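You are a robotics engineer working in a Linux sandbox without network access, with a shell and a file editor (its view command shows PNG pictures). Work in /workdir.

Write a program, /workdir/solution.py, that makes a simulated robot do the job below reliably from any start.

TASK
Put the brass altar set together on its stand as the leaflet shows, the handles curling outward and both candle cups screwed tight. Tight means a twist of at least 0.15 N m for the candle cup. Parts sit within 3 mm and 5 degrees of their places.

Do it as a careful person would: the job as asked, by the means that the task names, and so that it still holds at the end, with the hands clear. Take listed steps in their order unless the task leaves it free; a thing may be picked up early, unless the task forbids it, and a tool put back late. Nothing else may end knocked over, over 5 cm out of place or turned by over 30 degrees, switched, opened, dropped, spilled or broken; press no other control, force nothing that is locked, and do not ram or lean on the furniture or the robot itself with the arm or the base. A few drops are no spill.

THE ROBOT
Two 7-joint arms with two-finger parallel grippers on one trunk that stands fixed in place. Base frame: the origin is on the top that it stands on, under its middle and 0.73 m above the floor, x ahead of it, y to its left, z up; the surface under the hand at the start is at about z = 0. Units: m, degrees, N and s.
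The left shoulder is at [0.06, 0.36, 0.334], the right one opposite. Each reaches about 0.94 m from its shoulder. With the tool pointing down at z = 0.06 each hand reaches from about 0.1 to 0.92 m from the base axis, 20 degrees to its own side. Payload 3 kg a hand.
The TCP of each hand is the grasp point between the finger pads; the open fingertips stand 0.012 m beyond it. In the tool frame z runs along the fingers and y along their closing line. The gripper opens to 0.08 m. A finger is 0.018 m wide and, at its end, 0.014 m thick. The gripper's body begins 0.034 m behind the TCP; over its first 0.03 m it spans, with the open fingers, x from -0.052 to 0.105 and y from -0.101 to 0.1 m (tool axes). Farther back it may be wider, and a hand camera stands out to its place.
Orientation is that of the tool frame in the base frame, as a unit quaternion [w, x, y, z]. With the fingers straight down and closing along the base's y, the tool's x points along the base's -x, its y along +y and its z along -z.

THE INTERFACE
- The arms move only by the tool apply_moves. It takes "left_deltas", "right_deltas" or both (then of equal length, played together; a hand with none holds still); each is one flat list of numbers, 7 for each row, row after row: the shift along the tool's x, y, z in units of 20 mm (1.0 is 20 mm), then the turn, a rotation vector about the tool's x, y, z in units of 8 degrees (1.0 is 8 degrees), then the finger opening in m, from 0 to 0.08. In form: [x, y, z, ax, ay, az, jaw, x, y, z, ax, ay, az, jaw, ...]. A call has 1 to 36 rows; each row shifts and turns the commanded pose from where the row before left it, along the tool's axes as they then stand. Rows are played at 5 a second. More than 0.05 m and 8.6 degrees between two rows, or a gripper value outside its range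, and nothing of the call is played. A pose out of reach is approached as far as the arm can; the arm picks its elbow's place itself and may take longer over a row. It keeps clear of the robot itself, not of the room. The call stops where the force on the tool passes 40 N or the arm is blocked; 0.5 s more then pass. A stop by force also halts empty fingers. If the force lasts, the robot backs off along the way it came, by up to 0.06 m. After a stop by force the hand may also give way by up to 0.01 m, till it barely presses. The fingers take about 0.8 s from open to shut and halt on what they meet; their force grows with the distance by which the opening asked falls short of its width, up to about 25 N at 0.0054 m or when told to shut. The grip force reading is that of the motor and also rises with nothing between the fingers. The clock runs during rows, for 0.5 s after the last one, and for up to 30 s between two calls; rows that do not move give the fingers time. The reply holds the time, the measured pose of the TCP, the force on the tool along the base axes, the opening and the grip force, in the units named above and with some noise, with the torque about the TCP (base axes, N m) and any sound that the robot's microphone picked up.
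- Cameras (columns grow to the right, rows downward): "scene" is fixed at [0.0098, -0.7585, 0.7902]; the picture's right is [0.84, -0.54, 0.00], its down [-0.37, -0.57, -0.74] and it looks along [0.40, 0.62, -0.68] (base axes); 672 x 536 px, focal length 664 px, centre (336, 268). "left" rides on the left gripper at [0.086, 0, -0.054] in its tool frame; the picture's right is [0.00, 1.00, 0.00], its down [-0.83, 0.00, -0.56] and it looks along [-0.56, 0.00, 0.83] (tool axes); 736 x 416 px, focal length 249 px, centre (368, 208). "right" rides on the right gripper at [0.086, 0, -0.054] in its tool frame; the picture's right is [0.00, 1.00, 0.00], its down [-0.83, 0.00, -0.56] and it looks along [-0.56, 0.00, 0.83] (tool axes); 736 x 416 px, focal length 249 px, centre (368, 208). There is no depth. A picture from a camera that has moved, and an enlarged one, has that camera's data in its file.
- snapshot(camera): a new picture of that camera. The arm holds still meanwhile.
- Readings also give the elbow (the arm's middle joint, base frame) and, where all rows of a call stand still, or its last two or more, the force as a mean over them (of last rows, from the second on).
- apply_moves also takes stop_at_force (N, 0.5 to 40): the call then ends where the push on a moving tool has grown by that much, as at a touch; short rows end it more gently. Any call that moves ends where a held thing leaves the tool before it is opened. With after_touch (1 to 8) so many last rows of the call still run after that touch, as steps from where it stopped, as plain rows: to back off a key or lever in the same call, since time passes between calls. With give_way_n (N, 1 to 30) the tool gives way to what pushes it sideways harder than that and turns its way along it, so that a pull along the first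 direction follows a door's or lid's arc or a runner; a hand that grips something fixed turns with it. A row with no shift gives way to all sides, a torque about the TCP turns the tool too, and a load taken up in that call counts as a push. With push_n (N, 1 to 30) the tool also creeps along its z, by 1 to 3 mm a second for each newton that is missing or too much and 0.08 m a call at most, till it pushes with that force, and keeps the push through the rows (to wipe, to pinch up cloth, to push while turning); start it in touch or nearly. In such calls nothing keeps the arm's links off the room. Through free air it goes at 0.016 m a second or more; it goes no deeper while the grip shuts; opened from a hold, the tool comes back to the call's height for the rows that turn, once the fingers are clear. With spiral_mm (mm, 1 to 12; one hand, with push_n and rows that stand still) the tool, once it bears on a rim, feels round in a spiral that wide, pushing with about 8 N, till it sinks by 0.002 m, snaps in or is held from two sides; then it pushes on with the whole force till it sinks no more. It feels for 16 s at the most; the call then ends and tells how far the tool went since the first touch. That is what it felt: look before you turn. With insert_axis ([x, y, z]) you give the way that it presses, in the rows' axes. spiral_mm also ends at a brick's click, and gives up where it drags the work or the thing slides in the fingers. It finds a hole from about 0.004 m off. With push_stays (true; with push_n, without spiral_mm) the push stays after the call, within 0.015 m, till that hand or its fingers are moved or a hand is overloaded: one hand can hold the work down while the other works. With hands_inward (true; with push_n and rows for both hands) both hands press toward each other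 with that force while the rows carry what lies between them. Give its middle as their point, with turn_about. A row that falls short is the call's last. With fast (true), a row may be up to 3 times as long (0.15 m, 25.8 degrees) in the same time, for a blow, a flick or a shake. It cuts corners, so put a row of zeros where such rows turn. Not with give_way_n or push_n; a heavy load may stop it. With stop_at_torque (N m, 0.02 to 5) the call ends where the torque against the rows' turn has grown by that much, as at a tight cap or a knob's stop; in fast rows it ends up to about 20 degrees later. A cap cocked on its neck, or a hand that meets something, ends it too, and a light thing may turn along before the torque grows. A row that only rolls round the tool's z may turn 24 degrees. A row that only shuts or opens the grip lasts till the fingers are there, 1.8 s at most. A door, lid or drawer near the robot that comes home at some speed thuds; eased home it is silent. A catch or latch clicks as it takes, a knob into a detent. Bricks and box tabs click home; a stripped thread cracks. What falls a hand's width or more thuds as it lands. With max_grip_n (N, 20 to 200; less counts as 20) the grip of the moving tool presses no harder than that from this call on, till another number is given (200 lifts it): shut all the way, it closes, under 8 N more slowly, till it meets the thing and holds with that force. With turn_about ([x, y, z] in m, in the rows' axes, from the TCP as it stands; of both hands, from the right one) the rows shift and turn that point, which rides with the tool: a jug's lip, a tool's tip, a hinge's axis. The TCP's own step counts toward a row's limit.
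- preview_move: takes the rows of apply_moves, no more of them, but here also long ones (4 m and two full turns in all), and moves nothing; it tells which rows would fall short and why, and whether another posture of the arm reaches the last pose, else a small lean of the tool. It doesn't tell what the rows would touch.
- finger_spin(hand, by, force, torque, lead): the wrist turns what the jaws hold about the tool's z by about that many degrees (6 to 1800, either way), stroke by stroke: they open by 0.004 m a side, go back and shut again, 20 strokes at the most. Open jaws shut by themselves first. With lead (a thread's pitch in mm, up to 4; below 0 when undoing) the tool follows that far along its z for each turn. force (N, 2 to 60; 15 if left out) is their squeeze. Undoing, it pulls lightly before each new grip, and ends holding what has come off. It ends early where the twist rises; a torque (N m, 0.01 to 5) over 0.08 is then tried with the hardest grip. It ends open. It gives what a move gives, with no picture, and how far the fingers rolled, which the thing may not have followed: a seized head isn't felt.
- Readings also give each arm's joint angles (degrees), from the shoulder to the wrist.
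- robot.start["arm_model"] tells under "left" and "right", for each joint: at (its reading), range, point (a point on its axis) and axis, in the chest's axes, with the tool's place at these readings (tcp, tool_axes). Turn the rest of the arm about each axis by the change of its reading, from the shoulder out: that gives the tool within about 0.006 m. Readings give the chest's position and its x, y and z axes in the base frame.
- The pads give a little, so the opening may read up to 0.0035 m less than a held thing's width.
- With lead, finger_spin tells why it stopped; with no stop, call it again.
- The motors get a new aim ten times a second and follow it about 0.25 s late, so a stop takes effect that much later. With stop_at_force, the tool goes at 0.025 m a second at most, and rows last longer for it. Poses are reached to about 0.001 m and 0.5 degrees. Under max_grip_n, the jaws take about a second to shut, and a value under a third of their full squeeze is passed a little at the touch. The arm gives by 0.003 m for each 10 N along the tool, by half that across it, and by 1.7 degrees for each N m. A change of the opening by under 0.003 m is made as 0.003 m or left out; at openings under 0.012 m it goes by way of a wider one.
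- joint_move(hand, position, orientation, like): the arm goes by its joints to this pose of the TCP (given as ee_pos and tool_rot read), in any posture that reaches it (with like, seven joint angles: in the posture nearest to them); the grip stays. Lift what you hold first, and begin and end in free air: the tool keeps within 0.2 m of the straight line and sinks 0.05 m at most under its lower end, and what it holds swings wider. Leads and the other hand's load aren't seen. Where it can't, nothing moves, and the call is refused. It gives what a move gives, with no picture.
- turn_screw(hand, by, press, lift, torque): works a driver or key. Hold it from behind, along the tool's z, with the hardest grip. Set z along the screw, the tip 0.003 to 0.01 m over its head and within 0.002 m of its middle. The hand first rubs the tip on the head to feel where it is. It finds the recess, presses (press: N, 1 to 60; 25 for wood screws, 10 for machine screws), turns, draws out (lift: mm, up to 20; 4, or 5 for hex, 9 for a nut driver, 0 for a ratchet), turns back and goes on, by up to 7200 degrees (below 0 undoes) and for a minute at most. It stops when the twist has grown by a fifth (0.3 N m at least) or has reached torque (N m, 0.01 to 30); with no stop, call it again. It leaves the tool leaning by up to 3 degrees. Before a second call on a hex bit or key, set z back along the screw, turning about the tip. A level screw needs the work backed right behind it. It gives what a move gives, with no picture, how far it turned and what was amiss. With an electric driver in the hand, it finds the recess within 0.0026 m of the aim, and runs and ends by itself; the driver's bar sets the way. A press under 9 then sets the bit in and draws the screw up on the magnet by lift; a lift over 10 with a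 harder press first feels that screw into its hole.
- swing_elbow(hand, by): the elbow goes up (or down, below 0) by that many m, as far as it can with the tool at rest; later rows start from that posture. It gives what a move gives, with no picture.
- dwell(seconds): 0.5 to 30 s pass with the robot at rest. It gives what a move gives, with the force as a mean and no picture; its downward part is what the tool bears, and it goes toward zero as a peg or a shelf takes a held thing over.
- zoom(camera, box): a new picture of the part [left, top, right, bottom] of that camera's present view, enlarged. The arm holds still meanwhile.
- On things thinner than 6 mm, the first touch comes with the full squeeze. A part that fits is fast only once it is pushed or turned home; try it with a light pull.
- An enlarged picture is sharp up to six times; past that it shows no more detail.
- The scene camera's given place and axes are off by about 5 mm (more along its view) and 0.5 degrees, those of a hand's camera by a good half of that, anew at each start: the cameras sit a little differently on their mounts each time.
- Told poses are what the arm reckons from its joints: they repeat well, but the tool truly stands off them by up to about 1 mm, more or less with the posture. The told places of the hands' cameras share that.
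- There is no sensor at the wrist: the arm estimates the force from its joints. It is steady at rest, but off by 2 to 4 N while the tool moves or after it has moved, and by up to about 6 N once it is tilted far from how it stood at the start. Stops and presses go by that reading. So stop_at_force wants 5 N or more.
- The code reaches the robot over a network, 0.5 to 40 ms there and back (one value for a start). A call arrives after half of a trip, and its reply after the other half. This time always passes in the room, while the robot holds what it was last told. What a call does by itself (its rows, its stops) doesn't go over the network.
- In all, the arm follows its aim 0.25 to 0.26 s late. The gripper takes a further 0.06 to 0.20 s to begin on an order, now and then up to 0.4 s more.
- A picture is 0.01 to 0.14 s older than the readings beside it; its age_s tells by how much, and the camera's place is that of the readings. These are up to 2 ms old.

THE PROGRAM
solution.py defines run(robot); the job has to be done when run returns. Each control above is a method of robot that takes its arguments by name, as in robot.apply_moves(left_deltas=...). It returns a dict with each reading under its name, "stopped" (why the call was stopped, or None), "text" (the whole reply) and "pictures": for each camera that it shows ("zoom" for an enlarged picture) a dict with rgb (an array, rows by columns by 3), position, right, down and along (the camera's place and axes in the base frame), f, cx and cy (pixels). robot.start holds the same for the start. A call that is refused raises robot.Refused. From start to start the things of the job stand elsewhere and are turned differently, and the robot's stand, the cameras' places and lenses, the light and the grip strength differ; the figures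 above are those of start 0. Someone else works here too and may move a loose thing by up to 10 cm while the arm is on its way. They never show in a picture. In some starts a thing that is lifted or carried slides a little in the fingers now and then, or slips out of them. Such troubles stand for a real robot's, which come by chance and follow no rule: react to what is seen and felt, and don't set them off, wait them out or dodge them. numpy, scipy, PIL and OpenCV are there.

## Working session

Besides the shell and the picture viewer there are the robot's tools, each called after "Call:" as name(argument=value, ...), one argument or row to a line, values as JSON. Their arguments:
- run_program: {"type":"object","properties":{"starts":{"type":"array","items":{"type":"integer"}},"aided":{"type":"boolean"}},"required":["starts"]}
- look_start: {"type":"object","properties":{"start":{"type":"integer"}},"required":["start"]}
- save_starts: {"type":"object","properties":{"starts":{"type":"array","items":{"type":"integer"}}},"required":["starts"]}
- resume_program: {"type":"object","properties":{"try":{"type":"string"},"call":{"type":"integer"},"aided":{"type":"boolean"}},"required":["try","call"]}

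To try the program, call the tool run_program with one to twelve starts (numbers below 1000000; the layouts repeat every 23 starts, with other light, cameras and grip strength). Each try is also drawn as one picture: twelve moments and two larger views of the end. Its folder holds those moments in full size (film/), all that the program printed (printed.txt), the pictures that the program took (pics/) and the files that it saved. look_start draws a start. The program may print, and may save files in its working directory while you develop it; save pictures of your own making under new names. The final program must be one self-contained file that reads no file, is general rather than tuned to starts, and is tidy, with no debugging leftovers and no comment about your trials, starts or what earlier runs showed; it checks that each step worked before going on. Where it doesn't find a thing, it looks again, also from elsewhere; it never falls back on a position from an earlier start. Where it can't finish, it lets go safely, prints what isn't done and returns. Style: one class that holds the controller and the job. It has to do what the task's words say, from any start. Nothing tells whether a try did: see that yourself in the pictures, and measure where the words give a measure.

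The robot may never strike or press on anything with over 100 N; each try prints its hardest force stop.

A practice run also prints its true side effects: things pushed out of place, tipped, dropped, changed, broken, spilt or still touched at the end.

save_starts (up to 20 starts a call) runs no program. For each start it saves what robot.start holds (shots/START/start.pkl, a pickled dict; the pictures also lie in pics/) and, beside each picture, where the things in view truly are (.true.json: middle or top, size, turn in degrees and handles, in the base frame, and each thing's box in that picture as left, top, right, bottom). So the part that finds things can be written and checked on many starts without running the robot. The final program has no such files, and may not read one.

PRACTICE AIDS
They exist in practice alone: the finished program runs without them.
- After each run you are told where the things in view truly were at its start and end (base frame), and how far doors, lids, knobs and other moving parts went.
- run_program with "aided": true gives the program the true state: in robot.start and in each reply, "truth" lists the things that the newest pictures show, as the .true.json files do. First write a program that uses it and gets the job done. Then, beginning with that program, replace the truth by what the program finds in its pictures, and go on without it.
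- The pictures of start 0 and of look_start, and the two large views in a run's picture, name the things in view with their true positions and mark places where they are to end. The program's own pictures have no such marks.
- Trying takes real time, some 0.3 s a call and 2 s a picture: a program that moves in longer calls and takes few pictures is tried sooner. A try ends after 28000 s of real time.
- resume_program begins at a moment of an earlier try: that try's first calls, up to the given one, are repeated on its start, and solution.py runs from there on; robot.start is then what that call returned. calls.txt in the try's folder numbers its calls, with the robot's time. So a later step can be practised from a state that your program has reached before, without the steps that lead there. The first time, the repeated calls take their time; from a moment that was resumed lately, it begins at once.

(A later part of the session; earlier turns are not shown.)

```bash
cd /workdir && cat src/10_head.py src/20_shapes.py
```

```text
"""Assembles the brass altar set on its stand with two arms and their hand cameras."""
from itertools import product

import cv2
import numpy as np
from scipy import ndimage
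from scipy.spatial import ConvexHull
from scipy.spatial.transform import Rotation

X, Y, Z = np.eye(3)
HANDS = ("left", "right")
OPEN = 0.08


# ---------------------------------------------------------------- geometry
# A pose is a 4 x 4 matrix. Lengths are in m and angles in degrees.

def unit(v):
    v = np.asarray(v, float)
    return v / np.linalg.norm(v, axis=-1, keepdims=True)


def turn(axis, degrees):
    """The pose that turns about an axis through the origin."""
    pose = np.eye(4)
    pose[:3, :3] = Rotation.from_rotvec(unit(axis) * np.radians(degrees)).as_matrix()
    return pose


def shift(x, y=None, z=None):
    pose = np.eye(4)
    pose[:3, 3] = x if y is None else (x, y, z)
    return pose


def nudge(step):
    """The pose of a small step: a shift, then a rotation vector in radians."""
    pose = shift(step[:3])
    pose[:3, :3] = Rotation.from_rotvec(step[3:6]).as_matrix()
    return pose


def inverse(pose):
    return np.linalg.inv(pose)


def carry(pose, points):
    """Points moved by one pose, or by each of a stack of poses."""
    return points @ np.swapaxes(pose[..., :3, :3], -1, -2) + pose[..., None, :3, 3]


def apart(a, b):
    """The distance and the angle between two poses."""
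    cosine = (np.trace(a[:3, :3].T @ b[:3, :3]) - 1) / 2
    return np.linalg.norm(a[:3, 3] - b[:3, 3]), np.degrees(np.arccos(np.clip(cosine, -1, 1)))


def lean(pose):
    """The angle between a pose's z and the vertical."""
    return np.degrees(np.arccos(np.clip(pose[2, 2], -1, 1)))


def heading(v):
    return np.degrees(np.arctan2(v[1], v[0]))


def about(point, move):
    """The same move, with its turn about a point."""
    return shift(point) @ move @ shift(-np.asarray(point))


DOWN = turn(Y, 180)
MOUNT = np.array([[0, -0.8262, -0.5634, 0.086], [1, 0, 0, 0], [0, -0.5634, 0.8262, -0.054], [0, 0, 0, 1]])
MOUNT[:3, :3] = Rotation.from_matrix(MOUNT[:3, :3]).as_matrix()


def hand_balls(opening):
    """Balls (x, y, z, radius) that fill the hand, in the tool frame; the fingers' come first."""
    balls = []
    for side in (-1, 1):
        inner = opening / 2
        balls += [(x, side * (inner + y), z, 0.004) for x in (-0.0055, 0.0055) for y in (0.004, 0.0105)
                  for z in (-0.002, 0.0085)]
        balls += [(x, side * (inner + y), z, 0.007) for x in (-0.004, 0.004)
                  for y, z in ((0.013, -0.012), (0.018, -0.021), (0.019, -0.031))]
    balls += [(x, y, -0.042, 0.007) for x in (-0.013, 0.013) for y in np.linspace(-0.094, 0.094, 15)]
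    balls += [(0, y, -0.058, 0.023) for y in np.linspace(-0.081, 0.081, 9)]
    balls += [(0, y, -0.088, 0.031) for y in np.linspace(-0.075, 0.075, 6)]
    balls += [(-0.047, y, z, 0.007) for y in (-0.015, 0, 0.015) for z in (-0.051, -0.078)]
    balls += [(-0.04, 0, -0.064, 0.017), (0.094, 0, -0.066, 0.018), (0.065, 0, -0.08, 0.01), (0.045, 0, -0.088, 0.01)]
    balls += [(0.096, y, -0.053, 0.005) for y in (-0.009, 0.009)]
    balls += [(0, 0, -0.14, 0.052), (0, 0.058, -0.13, 0.036), (0, -0.085, -0.112, 0.024), (0, 0, -0.19, 0.055),
              (0, 0, -0.23, 0.055)]
    return np.array(balls)


FINGER_BALLS = 28
BODY_EDGE, PINCH = np.array([(0.023, 0, -0.033)]), (0, 0, 0.003)


# ---------------------------------------------------------------- the things
# A shape is a list of convex pieces, each given by its corner points. A part's z runs up from its foot.

def lathe(profile, sides, x=0.0, y=0.0):
    """The pieces of a turned body, from its profile of (radius, height) in mm."""
    profile = np.array(profile, float)
    steps = np.diff(profile, axis=0)
    hollows = 1 + np.flatnonzero(steps[:-1, 0] * steps[1:, 1] < steps[:-1, 1] * steps[1:, 0])
    angles = np.linspace(0, 2 * np.pi, sides, endpoint=False)
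    runs = [profile[a:b + 1] for a, b in zip([0, *hollows], [*hollows, len(profile)])]
    return [np.concatenate([np.c_[x + r * np.cos(angles), y + r * np.sin(angles), np.full(sides, z)]
                            for r, z in run]) / 1000 for run in runs if run[-1, 1] > run[0, 1]]


def plate(corners, thickness):
    """A piece from its corners (y, z) and its thickness along x, in mm."""
    return np.array([(x, y, z) for y, z in corners for x in (-thickness / 2, thickness / 2)]) / 1000


def block(xs, ys, zs):
    """A piece from its spans in mm."""
    return np.array([(x, y, z) for x in xs for y in ys for z in zs]) / 1000


ROD_Y, ROD_TOP, COLLAR, PLINTH, BOARD = 0.122, 0.146, 0.052, 0.024, 0.012
EAR_Y, EAR_TOP = 0.046, 0.0793
LEGS = ((14.5, 25.1), (-29, 0), (14.5, -25.1))
PROFILES = {
    "stand": [(33.9, 27.9), (33.9, 28), (27.5, 31), (25, 37), (13.7, 46.5), (13.7, 52), (3.7, 52), (3.7, 143.7),
              (2.5, 146)],
    "censer": [(8, 27), (22, 30), (33.7, 35.5), (42, 49.3), (42, 59.5), (35.3, 73.2), (25.5, 79.3), (25.5, 99.9),
               (28.1, 99.9), (28.1, 102.9)],
    "leg": [(5.5, 0.2), (5.5, 9), (7.6, 23), (9.5, 36)],
    "lid": [(18.5, 0), (21.3, 2), (21.3, 8), (28, 8), (28, 10.4), (24.3, 17.4), (13.6, 26.2), (4.9, 28.3), (4.9, 31.2),
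            (9.5, 35.2), (9.5, 45), (1, 55)],
    "stem": [(13.95, 0), (13.95, 4), (9, 8), (16.8, 21.5), (16.1, 30.5), (9.5, 43), (8.4, 55), (12, 60.1), (12, 66)],
    "pan": [(14, 0), (14, 4.2), (28.05, 8), (28.05, 18)],
    "cup": [(11, 0), (11, 2.9), (9, 6), (14.25, 14.1), (14.25, 36.1)],
    "candle": [(6, 0), (8, 3), (8, 70), (3, 75)],
    "ring": [(15.7, 0), (15.7, 14)],
}
HANDLE_RUNGS = [((-7.6, 13.3), (7.6, 13.3)), ((-6.9, 28.9), (4.5, 29.2)), ((-8.1, 42.7), (3.4, 41.6)),
                ((-3.3, 57.2), (6.4, 51.9)), ((5.5, 66.3), (11.6, 57.1)), ((16.9, 69.3), (18.4, 59.3)),
                ((22.5, 65.6), (20.6, 60.1))]
ROUND = ("lid", "stem", "pan", "cup", "candle")


def build_shapes(sides):
    shapes = {kind: lathe(PROFILES[kind], sides) for kind in ("censer", "ring", *ROUND)}
    shapes["stand"] = [piece for side in (-1, 1) for piece in lathe(PROFILES["stand"], sides, y=side * 1000 * ROD_Y)]
    shapes["censer"] += [piece for x, y in LEGS for piece in lathe(PROFILES["leg"], sides // 2, x, y)]
    shapes["censer"] += [block((-6.5, 6.5), (side * 36.5, side * 55.5), (59.8, 1000 * EAR_TOP)) for side in (-1, 1)]
    shapes["handle"] = [block((-3, 3), (-5.8, 5.8), (0, 13.3))]
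    shapes["handle"] += [plate(a + b, 6) for a, b in zip(HANDLE_RUNGS, HANDLE_RUNGS[1:])]
    shapes["block"] = [block((-12.3, 12.3), (-18.3, 18.3), (-2, 12))]
    shapes["plinth"] = [block((-52, 52), (-165, 165), (0, 1000 * PLINTH))]
    shapes["leaflet"] = [carry(turn(Z, -90), plate([(-105, 0), (100, 0), (70, 275), (45, 275), (-105, 12)], 436))]
    shapes["board"] = [block((-120, 200), (-430, 430), (-1000 * BOARD, 0)), block((189, 200), (-430, 430), (0, 16))]
    shapes["furniture"] = [block((-600, 450), (593, 1200), (-700, 85)), block((-600, 450), (640, 1200), (0, 150)),
                           block((-50, 400), (640, 1200), (0, 290)), block((430, 1000), (-900, 200), (-700, 220))]
    shapes["unknown"] = [block((-150, 600), (-900, 900), (-700, 0))]
    shapes["mast"] = [block((-90, 30), (-60, 60), (0, 1100))]
    return shapes


def build_solid(pieces):
    """The face planes of each piece, the middle and half size of the whole, and points on its skin."""
    hulls = [ConvexHull(piece) for piece in pieces]
    skin = np.concatenate([hull.points[hull.simplices[:, i]] * t + hull.points[hull.simplices[:, i - 1]] * (1 - t)
                           for hull in hulls for i in range(3) for t in (0, 0.25, 0.5, 0.75)])
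    low, high = skin.min(0), skin.max(0)
    bevels = unit([v for v in np.mgrid[-1:2, -1:2, -1:2].reshape(3, -1).T if v.any()])
    planes = [np.unique(np.r_[hull.equations, np.c_[bevels, -(hull.points @ bevels.T).max(0)]].round(6), axis=0)
              for hull in hulls]
    return dict(planes=planes, middle=(low + high) / 2, half=(high - low) / 2,
                skin=skin[np.unique((skin / 0.009).round(), axis=0, return_index=True)[1]])


def outside(kind, points):
    """How far points, given in a thing's frame, lie outside it; near its edges the figure falls a little short."""
    return np.min([(points @ planes[:, :3].T + planes[:, 3]).max(-1) for planes in SOLIDS[kind]["planes"]], 0)


SHAPES = build_shapes(40)
SOLIDS = {kind: build_solid(pieces) for kind, pieces in build_shapes(16).items()}
SCENERY = ("plinth", "leaflet", "board", "furniture", "mast", "unknown")
PARTS = {"censer": 1, "handle": 2, "lid": 1, "stem": 2, "pan": 2, "cup": 2, "candle": 2}
STEPS = [(kind, side) for kind, count in PARTS.items() for side in ((0,) if count == 1 else (1, -1))]
HOLDERS = {"handle": "block", "candle": "ring", "stand": "plinth"}
WOODEN = tuple(HOLDERS.values())
TABLE, FELT = ((-0.5, -0.58), (0.39, 0.59)), ((-0.12, -0.43), (0.189, 0.43))
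FACE = shift(-0.097, 0, 0) @ turn(Y, -60)
RESTING_TILTS = {"censer": (0, 81, 109, 180), "lid": (0, 30, 115), "stem": (0, 90, 180), "pan": (0, 30, 150, 180),
                 "cup": (0, 90, 180), "candle": (0, 70, 90), "handle": (0, 90), "stand": (0,)}
RESTING_ROLLS = {("censer", 109): (-30, 0, 30, 150, 180, 210), ("handle", 90): (-45, 0, 45, 135, 180, 225)}
LAYING_TILTS = {"censer": (0, 109), "lid": (0, 115), "stem": (0, 90), "pan": (0,), "cup": (0, 90, 110), "candle": (90,),
                "handle": (90, -90)}


def attitudes(kind):
    """The ways in which a part may be turned while it rests."""
    headings = {0: [0], 180: [0]} if kind in ROUND else {0: range(-30, 31, 5)} if kind == "stand" else {}
    return [turn(Z, angle) @ turn(Y, tilt) @ turn(Z, roll) for tilt in RESTING_TILTS[kind]
            for roll in RESTING_ROLLS.get((kind, tilt), [0])
            for angle in headings.get(tilt, range(0, 360, 30 if kind == "pan" else 15))]


def lowest(kind, pose):
    return min(carry(pose, piece)[:, 2].min() for piece in SHAPES[kind])


def tidy(kind, pose):
    """The same pose, made to rest exactly upright or flat where it nearly does; a round part's y is made level."""
    tilt, middle = lean(pose), SOLIDS[kind]["middle"]
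    tilt = 0 if tilt < 2.5 else 180 if tilt > 177.5 else tilt
    flat = kind == "handle" and abs(pose[2, 0]) > 0.998
    if kind in ROUND or flat:
        turned = turn(Z, heading(pose[:3, 2]) if 0 < tilt < 180 else 0) @ turn(Y, 90 if flat else tilt)
        turned = turned @ turn(Z, 180 * (flat and pose[2, 0] > 0))
    elif tilt == 0:
        turned = turn(Z, heading(pose[:3, 0]))
    else:
        return pose
    pose = shift(carry(pose, middle[None])[0]) @ turned @ shift(-middle)
    gap = min((level - lowest(kind, pose) for level in (0, BOARD, BOARD + PLINTH)), key=abs)
    rests = flat or kind in ROUND and tilt in (0, 180)
    return shift(0, 0, gap * (rests and abs(gap) < 0.003)) @ pose


# Where each part goes: what it sits on, its height there, how deep it engages, and the parts to aim by.
SEATS = {
    "censer": ("stand", 0.0172, 0.007, ("stand",)),
    "handle": ("censer", 0.066, 0.0133, ("censer",)),
    "lid": ("censer", 0.0947, 0.0085, ("censer",)),
    "stem": ("stand", COLLAR, 0.094, ("stand",)),
    "pan": ("stand", 0.118, 0.028, ("stand", "stem")),
    "cup": ("stand", 0.137, 0.009, ("stand", "pan", "stem")),
    "candle": ("stand", 0.151, 0.019, ("cup", "pan", "stand")),
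}
CUP_HOME, PITCH, TWIST = 0.134, 1.25, 0.3
UPRIGHT, FLIPPED = np.eye(4), shift(0, 0, 0.016) @ turn(Y, 180)
MOST_BUMPS = 4

# The ways to hold each part: the point between the pads (mm) with the part's slant there, the width (mm), how far
# toward the fingertips that point lies (mm), the hand's headings about the part, its tilts from it, and a cost. Those
# that cost SPARE or more serve where no other does, and those that cost WEAK only to slide a part.
SPARE, WEAK = 2, 5
ALL_ROUND = range(0, 360, 15)
FINE = (*ALL_ROUND, -7.5, 7.5, 172.5, 187.5)
CUP_TILTS = (0, 15, 30, 40, 50, 60, 75, 90, 105, 120, 130, 140, 150)
SIDEWAYS = (45, 60, 75, 90, 105, 120, 135)
HANDLE_WAISTS = ((0, 10, 0, 14), (-1.8, 35, -5, 12), (-0.6, 48, 17, 11), (5, 58, 44, 11), (13, 63, 74, 11),
                 (19.5, 63.6, 105, 10))
HOLDS = {
    "censer": [((0, 0, 89.7), 0, 51, 3, ALL_ROUND, (0, 10, 20, 60, 70, 80, 90), 0),
               *(((x, y, 6), 0, 12.5, 4, ALL_ROUND, (90, 110, 130, 150), WEAK) for x, y in LEGS)],
    "lid": [((0, 0, 40), 0, 19, 4, ALL_ROUND, (0, 15, 30, *SIDEWAYS[:-1]), 0),
            ((0, 0, 11), 0, 56, 4, ALL_ROUND, SIDEWAYS, SPARE)],
    "stem": [((0, 0, 62), 0, 24, 4, ALL_ROUND, (0, 15, 30), 0), ((0, 0, 26), 0, 33, 4, FINE, SIDEWAYS, 0.5),
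             ((0, 0, 26), 0, 33, 8, FINE, SIDEWAYS, SPARE), ((0, 0, 62), 0, 24, 7, FINE, SIDEWAYS[:4], SPARE + 1),
             ((0, 0, 3), 0, 28, 7, FINE, SIDEWAYS[3:], SPARE + 1), ((0, 0, 33), 90, 66, 4, FINE, (90,), SPARE + 1)],
    "pan": [((0, 0, 13), 0, 56, 4, ALL_ROUND, (0, 10, 20, 30, 45, 60, 75, 90), 0),
            ((0, 0, 14), 0, 56, 7, ALL_ROUND, (10, 20, 30, 45, 60), SPARE),
            ((0, 0, 11), 0, 56, 7, ALL_ROUND, (150, 160, 170, 180), SPARE),
            ((0, 0, 8), 0, 56, 7, ALL_ROUND, (135, 150, 160), SPARE + 1)],
    "cup": [((0, 0, 26), 0, 28.5, 4, FINE, CUP_TILTS, 0), ((0, 0, 26), 0, 28.5, 8, FINE, CUP_TILTS, SPARE),
            ((0, 0, 18), 0, 28.5, 6, FINE, CUP_TILTS[4:], SPARE), ((0, 0, 33), 0, 28.5, 6, FINE, SIDEWAYS[:5], SPARE),
            ((0, 0, 2), 0, 23, 7, FINE, CUP_TILTS[7:], SPARE + 1), ((0, 0, 18), 90, 36, 4, FINE, (90,), SPARE + 1)],
    "candle": [((0, 0, 54), 0, 16, 3, ALL_ROUND, (0, 15, 30), 0), ((0, 0, 48), 0, 16, 7, FINE, SIDEWAYS[:4], 0.3),
               *(((0, 0, z), 0, 16, 8, FINE, SIDEWAYS[1:6], SPARE) for z in (9, 22, 35, 58, 68))],
    "handle": [((0, -1.5, 45), 0, 6, 3, (90, 270), (0, 15, 30, 45, 60, 90), 0),
               ((0, -1.5, 45), 0, 6, 7, (90, 270), (30, *SIDEWAYS[:4]), SPARE),
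               ((0, -0.6, 47), 17, 11, 6, (0, 180), (60, 75), SPARE),
               ((0, -3, 40.4), 17, 11, 14.5, (0, 180), (60,), SPARE), ((0, -3.4, 39), 17, 11, 17, (0, 180), (45,), SPARE),
               ((0, -1.3, 51.5), 44, 11, 14.5, (0, 180), (60,), SPARE + 1),
               ((0, -2.3, 50.5), 44, 11, 17, (0, 180), (45,), SPARE + 1),
               *(((0, y, z), slant, width, depth, (0, 180), tilts, SPARE + 1) for y, z, slant, width in HANDLE_WAISTS
                 for depth, tilts in ((11, (90,)), (13, (70, 110)), (15.5, (55, 125))))],
}


def build_grips(kind):
    """Tool poses in the part's frame with their widths, costs, styles and ranks; a style's differ only in heading."""
    rows = []
    for number, (point, slant, width, depth, angles, tilts, cost) in enumerate(HOLDS[kind]):
        balls = hand_balls(width / 1000 + 0.01)
        for tilt in sorted({*tilts, *(-tilt for tilt in tilts)}):
            for angle in angles:
                turned = turn(Z, angle) @ turn(X, -slant) if kind in ROUND else turn(X, -slant) @ turn(Z, angle)
                tool = shift(np.divide(point, 1000)) @ turned @ turn(Y, tilt) @ DOWN @ shift(0, 0, -depth / 1000)
                if (outside(kind, carry(tool, balls[:, :3])) - balls[:, 3]).min() > -0.001:
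                    rows.append((tool, width / 1000, cost + min(abs(tilt), 90) / 60, 1000 * number + tilt, cost))
    return dict(zip(("tools", "widths", "costs", "styles", "ranks"), map(np.array, zip(*rows))))


GRIPS = {kind: build_grips(kind) for kind in HOLDS}
STANDOFF = shift(0, 0, -0.07)
```

```bash
cd /workdir && cat src/60_handle.py
```

```text
    # ------------------------------------------------------------ choosing grips

    def stances(self, thing, tools, widths, rise, hands=HANDS):
        """For tool poses at which a part is taken or let go: the opening, and for each hand a cost and a posture.

        The hand must be free to leave such a pose backward, and upward by the rise. The cost is infinite where it
        is not, and where the hand has failed to get there.
        """
        penalty = np.full(len(tools), np.inf)
        openings = np.zeros(len(tools))
        ways = [tools @ shift(0, 0, share * STANDOFF[2, 3]) for share in (0, 0.33, 0.67, 1)]
        ways += [shift(0, 0, share * rise) @ tools for share in (0.33, 0.67, 1)]
        for slack, extra in ((0.018, 0.0), (0.01, 0.7), (0.006, 2.0)):
            for width in np.unique(widths):
                balls = hand_balls(min(OPEN, width + slack))
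                balls[FINGER_BALLS:, 3] += 0.003
                some = np.flatnonzero((widths == width) & (tools[:, 2, 2] < 0.1) & (penalty > extra))
                gap = np.full(len(some), 0.04)
                for way in ways:
                    if len(some):
                        gap = np.minimum(gap, self.gaps(carry(way[some], balls[:, :3]), balls[:, 3], [thing]))
                        some, gap = some[gap > 0.0008], gap[gap > 0.0008]
                cost = extra + 1.5 * np.clip(1 - gap / 0.008, 0, 1) ** 2
                some, cost = some[cost < penalty[some]], cost[cost < penalty[some]]
                penalty[some], openings[some] = cost, min(OPEN, width + slack)
        found = dict(openings=openings)
        for hand in hands:
            costs, best = np.full(len(tools), np.inf), np.zeros((len(tools), 7))
            found[hand] = costs, best
            wrists = np.linalg.norm(tools[:, :3, 3] - 0.2 * tools[:, :3, 2] - self.arms[hand]["points"][1], axis=1)
            some = np.flatnonzero(np.isfinite(penalty) & (wrists < 0.85))
            index, joints = self.postures(hand, tools[some]) if len(some) else ([], [])
            if not len(index):
                continue
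            index = some[index]
            cost = penalty[index]
            for way, weight in ((ways[0], 1.0), (ways[3], 0.25), (ways[-1], 0.25)):
                near, reached = self.solve(hand, way[index], joints, rounds=6)
                gap = self.link_gaps(hand, near, alone=True)
                cost = cost + weight * (self.strain(hand, near) + 2 * np.clip(1 - gap / 0.04, 0, 1))
                cost[~reached | (gap < 0.01)] = np.inf
            order = np.argsort(-cost)
            costs[index[order]], best[index[order]] = cost[order], joints[order]
            for tool in (tool for arm, tool in self.failures if arm == hand):
                differences = np.linalg.norm((tools - tool)[:, :3], axis=1)
                costs[(differences < (0.2, 0.2, 0.2, 0.015)).all(1)] = np.inf
        return found

    def station(self, thing, pose, rise, wanted, any_heading=False):
        """A place where a part is taken or put down, with the stances of the wanted ones of its grips there."""
        grips = GRIPS[thing["kind"]]
        tools = pose @ grips["tools"]
        tools[~wanted, :3, :3] = np.eye(3)
        return dict(self.stances(thing, tools, grips["widths"], rise), pose=pose, any_heading=any_heading)

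    def best_grips(self, kind, start, end):
        """The costs, hands and numbers of the grips that serve best to bring a part from one station to another."""
        grips = GRIPS[kind]
        styles = np.unique(grips["styles"], return_inverse=True)[1]
        ranked = []
        for hand in HANDS:
            after = end[hand][0]
            if end["any_heading"]:
                after = ndimage.minimum(after, styles, np.arange(styles.max() + 1))[styles]
            total = start[hand][0] + after + grips["costs"] + 0.2 * (hand != self.working)
            ranked += [(total[i], hand, i) for i in np.argsort(total)[:3]]
        return sorted(ranked)

    def free_spots(self, thing, count):
        """Roomy points on the board, away from each other."""
        points = carry(self.board, self.grid((0.035, 0, 0), (0.11, 0.38), 0.02).reshape(-1, 3))
        room = np.full(len(points), 0.12)
        for other in self.others(thing):
            if other["kind"] not in ("board", "furniture", "leaflet", "mast", "stand"):
                local = carry(inverse(other["pose"]), points + 0.01 * Z)
                room = np.minimum(room, outside(other["kind"], local))
        reach = np.min([np.linalg.norm((points - self.arms[hand]["points"][0])[:, :2], axis=1) for hand in HANDS], 0)
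        worth = room + 0.3 * np.minimum(reach, 0.4) - 0.03 * np.linalg.norm(points - self.middle(thing), axis=1)
        worth[room < np.linalg.norm(SOLIDS[thing["kind"]]["half"][:2]) + 0.015] = -np.inf
        spots = []
        while len(spots) < count and np.isfinite(worth.max()):
            spots.append(points[worth.argmax()])
            worth[np.linalg.norm(points - spots[-1], axis=1) < 0.07] = -np.inf
        return spots

    def rests(self, thing, tilt, count):
        """Poses in which a part can be left at a tilt on free spots."""
        kind = thing["kind"]
        roll = -heading(-thing["pose"][2]) if kind == "censer" and lean(thing["pose"]) > 45 else 0
        turns = [turn(Z, angle) @ turn(Y, tilt) @ turn(Z, roll) @ shift(-SOLIDS[kind]["middle"])
                 for angle in (range(0, 360, 45) if tilt else [0])]
        return [shift(spot - lowest(kind, turned) * Z) @ turned for spot in self.free_spots(thing, count)
                for turned in turns]

    def clearing(self, thing):
        """How far a part has to rise to be clear of what is around it."""
        rises = np.array([0.06, 0.09, 0.12])
        gaps = self.gaps(self.skin(thing) + rises[:, None, None] * Z, np.zeros(1), [thing])
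        return rises[(gaps > 0.012).argmax()]

    def plan(self, thing, seat):
        """The first leg of the easiest way to bring a part to its seat, with new grips on free spots if need be:
        the station where it is, the pose where that leg ends and the grips to try; or None."""
        kind = thing["kind"]
        grips = GRIPS[kind]
        for rank in (SPARE, WEAK):
            wanted = grips["ranks"] < rank
            stations = [self.station(thing, thing["pose"], self.clearing(thing), wanted)]
            takes = np.isfinite(np.minimum(*(stations[0][hand][0] for hand in HANDS)))
            if not takes.any():
                continue
            if kind in ROUND:
                wanted = (grips["ranks"] < SPARE) | np.isin(grips["styles"], grips["styles"][takes])
            end = self.station(thing, seat, SEATS[kind][2] + 0.025, wanted, kind in ROUND)
            stages = [(0, 0, 4.5), *((tilt, 3, 20) for tilt in LAYING_TILTS[kind]), (0, 0, np.inf)]
            for tilt, count, enough in stages:
                stations += [self.station(thing, pose, 0.05, wanted, kind in ROUND or not tilt)
                             for pose in self.rests(thing, tilt, count)]
                legs = np.array([[self.best_grips(kind, a, b)[0][0] + 2.5 for b in stations] for a in stations])
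                costs = np.array([self.best_grips(kind, a, end)[0][0] for a in stations])
                direct = costs[0]
                for _ in range(2):
                    costs = np.minimum(costs, (legs + costs).min(1))
                self.note("plan", kind, rank, len(stations), "%.1f %.1f" % (direct, costs[0]))
                if costs[0] < enough:
                    after = end if direct <= costs[0] else stations[(legs[0] + costs).argmin()]
                    ranked = self.best_grips(kind, stations[0], after)
                    return stations[0], after["pose"], [way[1:] for way in ranked if np.isfinite(way[0])]
        return None

    # ------------------------------------------------------------ taking and putting down

    def skin(self, thing):
        pose = self.tool(thing["hand"]) @ thing["grip"] if thing["hand"] else thing["pose"]
        return carry(pose, SOLIDS[thing["kind"]]["skin"])

    def measure(self, thing, views, doubt):
        """The fit of a thing that stands about where it is thought to."""
        found = self.fit(thing["kind"], thing["pose"], self.prepare(views, thing), doubt)
        self.note("measure", thing["kind"], "%.2f" % found["match"], found["count"], (found["pose"] - thing["pose"])[:3, 3] * 1000, "%.1f" % apart(thing["pose"], found["pose"])[1])
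        return found

    def find_in_hand(self, thing, view):
        """The best fit of a held part that may have slid in the fingers or swung about their closing line."""
        kind, view = thing["kind"], self.prepare([view], thing)[0]
        tint = (2 * self.colour(view, kind) - 1) * (view["hidden"] == 0)
        poses = [shift(x, 0, z) @ about(PINCH, turn(Y, angle)) @ thing["grip"]
                 for x, z, angle in product((-0.007, 0, 0.007), (-0.007, 0, 0.007, 0.014), range(-120, 121, 12))]
        poses.sort(key=lambda pose: -tint[self.paint(view, kind, pose) > 0].sum())
        fits = [self.fit(kind, pose, [view], (0.003, 0.002, 0.003, 4, 8, 4), PINCH) for pose in poses[:12]]
        return max(fits, key=lambda found: found["match"] * min(found["count"], 100))

    def measure_grip(self, thing, view):
        """Measures how a part sits in the fingers; tells whether it has stayed put. One that isn't found is in doubt."""
        views = self.prepare([view], thing)
        found = self.fit(thing["kind"], thing["grip"], views, (0.001, 0.001, 0.001, 0.5, 0.3, 0.5), PINCH)
        steps = [np.eye(4)]
        if found["match"] < 0.7:
            steps += [shift(x, 0, z) for x in (-0.006, 0, 0.006) for z in (-0.006, 0, 0.006, 0.012)]
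            steps += [about(PINCH, turn(Y, angle)) for angle in (-30, -15, 15, 30)]
        for i, step in enumerate(steps):
            doubt = (0.003, 0.001, 0.003, 2, 8, 2) if i else (0.001, 0.001, 0.001, 1, 3, 1)
            other = self.fit(thing["kind"], step @ thing["grip"], views, doubt, PINCH)
            if other["count"] > 35 and other["match"] > max(found["match"] + (0.15 if i else 0.04), 0.65):
                found = other
        if found["match"] < 0.35 and found["count"] > 60:
            found = self.find_in_hand(thing, self.photo(thing["hand"]))
            thing["doubtful"] = found["match"] < 0.55 or found["count"] < 35
        self.note("in hand", thing["kind"], "%.2f" % found["match"], found["count"], "foot", (found["pose"] - thing["grip"])[:3, 3] * 1000, Rotation.from_matrix((found["pose"] @ inverse(thing["grip"]))[:3, :3]).as_rotvec(degrees=True), "w", self.width(thing["hand"]))
        distance, angle = apart(thing["grip"], found["pose"])
        if found["match"] < 0.55 or found["count"] < 25:
            return not thing["doubtful"]
        thing["grip"] = found["pose"]
        return distance < 0.006 and angle < 6

    def creep(self, hand, goal, offsets, force):
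        """Nears a pose by way of offsets from it, making up for half of each miss; tells why it stopped."""
        start = self.tool(hand)
        for offset in offsets:
            station = shift(offset) @ goal
            stopped = self.slide(hand, station, stride=0.01, start=start, stop_at_force=force)
            if stopped:
                return stopped
            miss = inverse(station) @ self.tool(hand)
            self.miss = (self.tool(hand) - station)[:3, 3] * 1000
            start = station @ nudge(np.r_[miss[:3, 3], Rotation.from_matrix(miss[:3, :3]).as_rotvec()] / 2)
        return None

    def approach(self, thing, station, ways):
        """Brings open fingers around a part; gives the hand and the number of its grip, or None."""
        for hand, number in ways:
            grip = GRIPS[thing["kind"]]["tools"][number]
            joints = self.solve(hand, (thing["pose"] @ grip @ STANDOFF)[None], [station[hand][1][number]])[0][0]
            if not self.work_with(hand):
                continue
            self.set_jaw(hand, max(station["openings"][number], self.jaw[hand]))
            if self.travel(hand, joints):
                break
            self.failures.append((hand, thing["pose"] @ grip))
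        else:
            return None
        self.note("approach", thing["kind"], hand, GRIPS[thing["kind"]]["styles"][number], "open", station["openings"][number], "cost %.1f" % station[hand][0][number])
        self.set_jaw(hand, OPEN)
        found = self.measure(thing, [self.photo(hand, self.skin(thing))], (0.002, 0.002, 0.001, 0.7, 0.7, 2))
        if found["count"] > 25 and found["match"] < 0.45 or self.audit([self.photo(hand)]):
            return None
        if found["count"] > 25:
            thing["pose"] = found["pose"] if lean(thing["pose"]) else self.upright(thing, found["pose"])
        self.set_jaw(hand, station["openings"][number])
        goal = thing["pose"] @ grip
        stopped = self.creep(hand, goal, STANDOFF[2, 3] * goal[:3, 2] * np.array([[0.45], [0.2], [0]]), 10)
        self.note("at grip", stopped, (inverse(goal) @ self.tool(hand))[:3, 3] * 1000)
        if apart(goal, self.tool(hand))[0] > 0.003:
            self.failures.append((hand, goal))
            self.slide(hand, goal @ STANDOFF, stride=0.012)
            return None
        return hand, number

    def upright(self, thing, pose):
        """A pose with the place and the heading of the given one, and no lean."""
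        middle = SOLIDS[thing["kind"]]["middle"]
        return shift(carry(pose, middle[None])[0]) @ turn(Z, heading(pose[:3, 0])) @ shift(-middle)

    def grasp(self, thing, station, ways):
        """Shuts the fingers on a part; gives the opening to let go with, or None."""
        chosen = self.approach(thing, station, ways)
        if chosen is None:
            return None
        hand, number = chosen
        width = GRIPS[thing["kind"]]["widths"][number]
        if not max(width - 0.007, 0.002) < self.set_jaw(hand, 0) < width + 0.003:
            self.show(hand, "wrong width")
            self.set_jaw(hand, station["openings"][number])
            self.slide(hand, self.tool(hand) @ STANDOFF, stride=0.012)
            return None
        thing.update(hand=hand, grip=inverse(self.tool(hand)) @ thing["pose"], width=self.width(hand), holder=None)
        self.load[hand] = thing
        return station["openings"][number]

    def take(self, thing, station, ways):
        """Grips a part and lifts it; tells whether it is held well. One that slides is put back at once."""
        rise = self.clearing(thing)
        if self.grasp(thing, station, ways) is None:
            return False
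        hand = thing["hand"]
        self.slide(hand, shift(0, 0, rise) @ self.tool(hand), stride=0.01)
        self.show(hand, "lifted")
        if self.holds_well(hand):
            self.measure_grip(thing, self.photo(hand, self.skin(thing)))
        elif self.holds(hand):
            self.lower(thing)
        return self.holds(hand)

    def slideways(self, thing):
        """The ways (as rows of moves) in which a part can slide over what it lies on, with their costs."""
        middle, skin = self.middle(thing), self.skin(thing) + 0.004 * Z
        low, high = TABLE if skin[:, 2].min() < BOARD else FELT
        found = []
        for distance, bearing, angle in product((0.04, 0.07, 0.1), range(0, 360, 30), (0, -40, 40, -80, 80)):
            way = np.array([shift(share * distance * turn(Z, bearing)[:3, 0]) @ about(middle, turn(Z, share ** 2 * angle))
                            for share in np.linspace(0, 1, 7)])
            gaps = self.gaps(carry(way, skin), np.zeros(1), [thing])
            places = carry(inverse(self.board) @ way, middle[None])[:, 0, :2]
            margins = np.minimum(np.minimum(places - low, high - places).min(1), 0.08)
            if gaps.min() > min(gaps[0], 0.003) - 0.0005 and margins.min() > margins[0] - 0.001:
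                found.append((10 * distance + abs(angle) / 60 - 25 * margins[-1], way))
        return sorted(found, key=lambda entry: entry[0])

    def under_leaflet(self, kind, pose):
        """Tells whether a part reaches in under the leaflet, which stands like a tent."""
        return outside("leaflet", carry(inverse(self.leaflet["pose"]) @ pose, SOLIDS[kind]["skin"])).min() < -0.012

    def pull_clear(self, thing):
        """Slides a part that can't be lifted as it lies to where it can; tells whether there was a way to try."""
        kind, pose = thing["kind"], thing["pose"]
        ranks = GRIPS[kind]["ranks"]
        here = self.station(thing, pose, 0, ranks <= WEAK)
        free = np.isfinite(np.minimum(*(here[hand][0] for hand in HANDS)))
        options = []
        for cost, way in self.slideways(thing)[:60] if free.any() else ():
            there = self.station(thing, way[-1] @ pose, 0.06, ranks < SPARE)
            cost += self.best_grips(kind, there, there)[0][0]
            if np.isfinite(cost) and not self.under_leaflet(kind, way[-1] @ pose):
                stations = [self.station(thing, move @ pose, 0, free) for move in way[2::2]]
                worst = {hand: [np.max([station[hand][0] for station in stations], 0)] for hand in HANDS}
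                ranked = [entry for entry in self.best_grips(kind, here, {**there, **worst}) if np.isfinite(entry[0])]
                options += [(cost + ranked[0][0], way, ranked)] if ranked else []
            if len(options) > 5:
                break
        if not options:
            return False
        _, way, ranked = min(options, key=lambda option: option[0])
        self.note("pull", kind, len(options), (carry(way[-1], self.middle(thing)[None])[0] - self.middle(thing)) * 1000, "%.0f" % heading(way[-1][:3, 0]))
        opening = self.grasp(thing, here, [entry[1:] for entry in ranked])
        if opening is not None:
            hand = thing["hand"]
            stations = way @ self.tool(hand)
            for start, goal in zip(stations, stations[1:]):
                if self.slide(hand, goal, stride=0.005, start=start, stop_at_force=18) or not self.holds(hand):
                    break
            self.show(hand, "pulled %s" % ((self.tool(hand) - stations[-1])[:3, 3] * 1000))
            if self.holds(hand):
                self.let_go(thing, opening)
        return True

    def holds(self, hand):
        """Tells whether the hand still has its part; one that has slipped out is forgotten."""
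        if self.load[hand] is not None and self.width(hand) < 0.002:
            self.note("LOST", self.load[hand]["kind"])
            self.forget(self.load[hand])
            self.load[hand] = None
        return self.load[hand] is not None

    def holds_well(self, hand):
        """Tells whether the hand still has its part by about the place where it took it."""
        thing = self.load[hand]
        return self.holds(hand) and abs(self.width(hand) - thing["width"]) < 0.005 and not thing["doubtful"]

    def carry_to(self, thing, goal, rise, any_heading):
        """Brings a held part over its place; gives the place as it is headed there and the opening to let go with."""
        hand = thing["hand"]
        aligned = heading(inverse(thing["grip"])[:3, 1]) - 90
        goals = np.array([goal @ turn(Z, angle - aligned) for angle in FINE] if any_heading else [goal])
        tools = goals @ inverse(thing["grip"])
        found = self.stances(thing, tools, np.full(len(tools), self.width(hand) + 0.002), rise, [hand])
        costs, joints = found[hand]
        costs = costs + np.abs(joints - self.joints(hand)).sum(1) / 600
        self.note("carry", "%.1f" % costs.min())
        for i in np.argsort(costs)[:min(4, np.isfinite(costs).sum())]:
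            above = self.solve(hand, (shift(0, 0, rise) @ tools[i])[None], [joints[i]])[0][0]
            arrived = self.holds_well(hand) and self.travel(hand, above)
            if not self.holds_well(hand):
                break
            if arrived:
                return goals[i], found["openings"][i]
            self.failures.append((hand, tools[i]))
        return None, None

    def let_go(self, thing, opening):
        hand = thing["hand"]
        thing.update(pose=self.tool(hand) @ thing["grip"], hand=None, grip=None)
        self.load[hand] = None
        self.set_jaw(hand, opening)
        self.slide(hand, self.tool(hand) @ STANDOFF, stride=0.012)

    def set_down(self, thing, pose):
        """Leaves a held part in a pose on the board; tells whether it did."""
        hand = thing["hand"]
        for _ in range(3):
            goal, opening = self.carry_to(thing, pose, 0.05, thing["kind"] in ROUND or not lean(pose))
            if goal is None:
                return False
            if self.measure_grip(thing, self.photo(hand, self.skin(thing))):
                tool = goal @ inverse(thing["grip"])
                self.creep(hand, tool, np.outer((0.008, -0.004), Z), 7)
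                self.show(hand, "set down %s" % ((self.tool(hand) - tool)[:3, 3] * 1000))
                if self.holds(hand):
                    self.let_go(thing, opening)
                    return True
        return False

    def lower(self, thing):
        """Lowers a held part straight down till it or the hand is on the board, and lets go."""
        hand = thing["hand"]
        balls = hand_balls(self.width(hand))
        height = (carry(self.tool(hand), balls[:, :3])[:, 2] - balls[:, 3]).min() - BOARD - 0.002
        self.slide(hand, shift(0, 0, -height) @ self.tool(hand), stride=0.005, stop_at_force=6)
        self.show(hand, "lowered")
        if self.holds(hand):
            self.let_go(thing, min(OPEN, max(self.width(hand), thing["width"]) + 0.015))
            thing.update(pose=shift(0, 0, BOARD - lowest(thing["kind"], thing["pose"])) @ thing["pose"], doubtful=True)

    def over_felt(self, thing):
        """Brings a held part over a free spot of the board; tells whether it is there."""
        hand = thing["hand"]
        over = self.tool(hand)
        goals = [shift(spot - over[:3, 3] + (0, 0, height)) @ over for spot in self.free_spots(thing, 4)
                 for height in (0.15, 0.22)]
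        return bool(goals) and self.reach(hand, goals) is not None and self.holds(hand)

    def put_aside(self, thing, first=()):
        """Leaves a held part on the board: as planned, else as it can, else as it hangs."""
        hand = thing["hand"]
        poses = [*first, *(pose for tilt in LAYING_TILTS[thing["kind"]] for pose in self.rests(thing, tilt, 4))]
        if not any(self.holds_well(hand) and self.set_down(thing, pose) for pose in poses) and self.holds(hand):
            self.over_felt(thing)
            if self.holds(hand):
                self.lower(thing)
```

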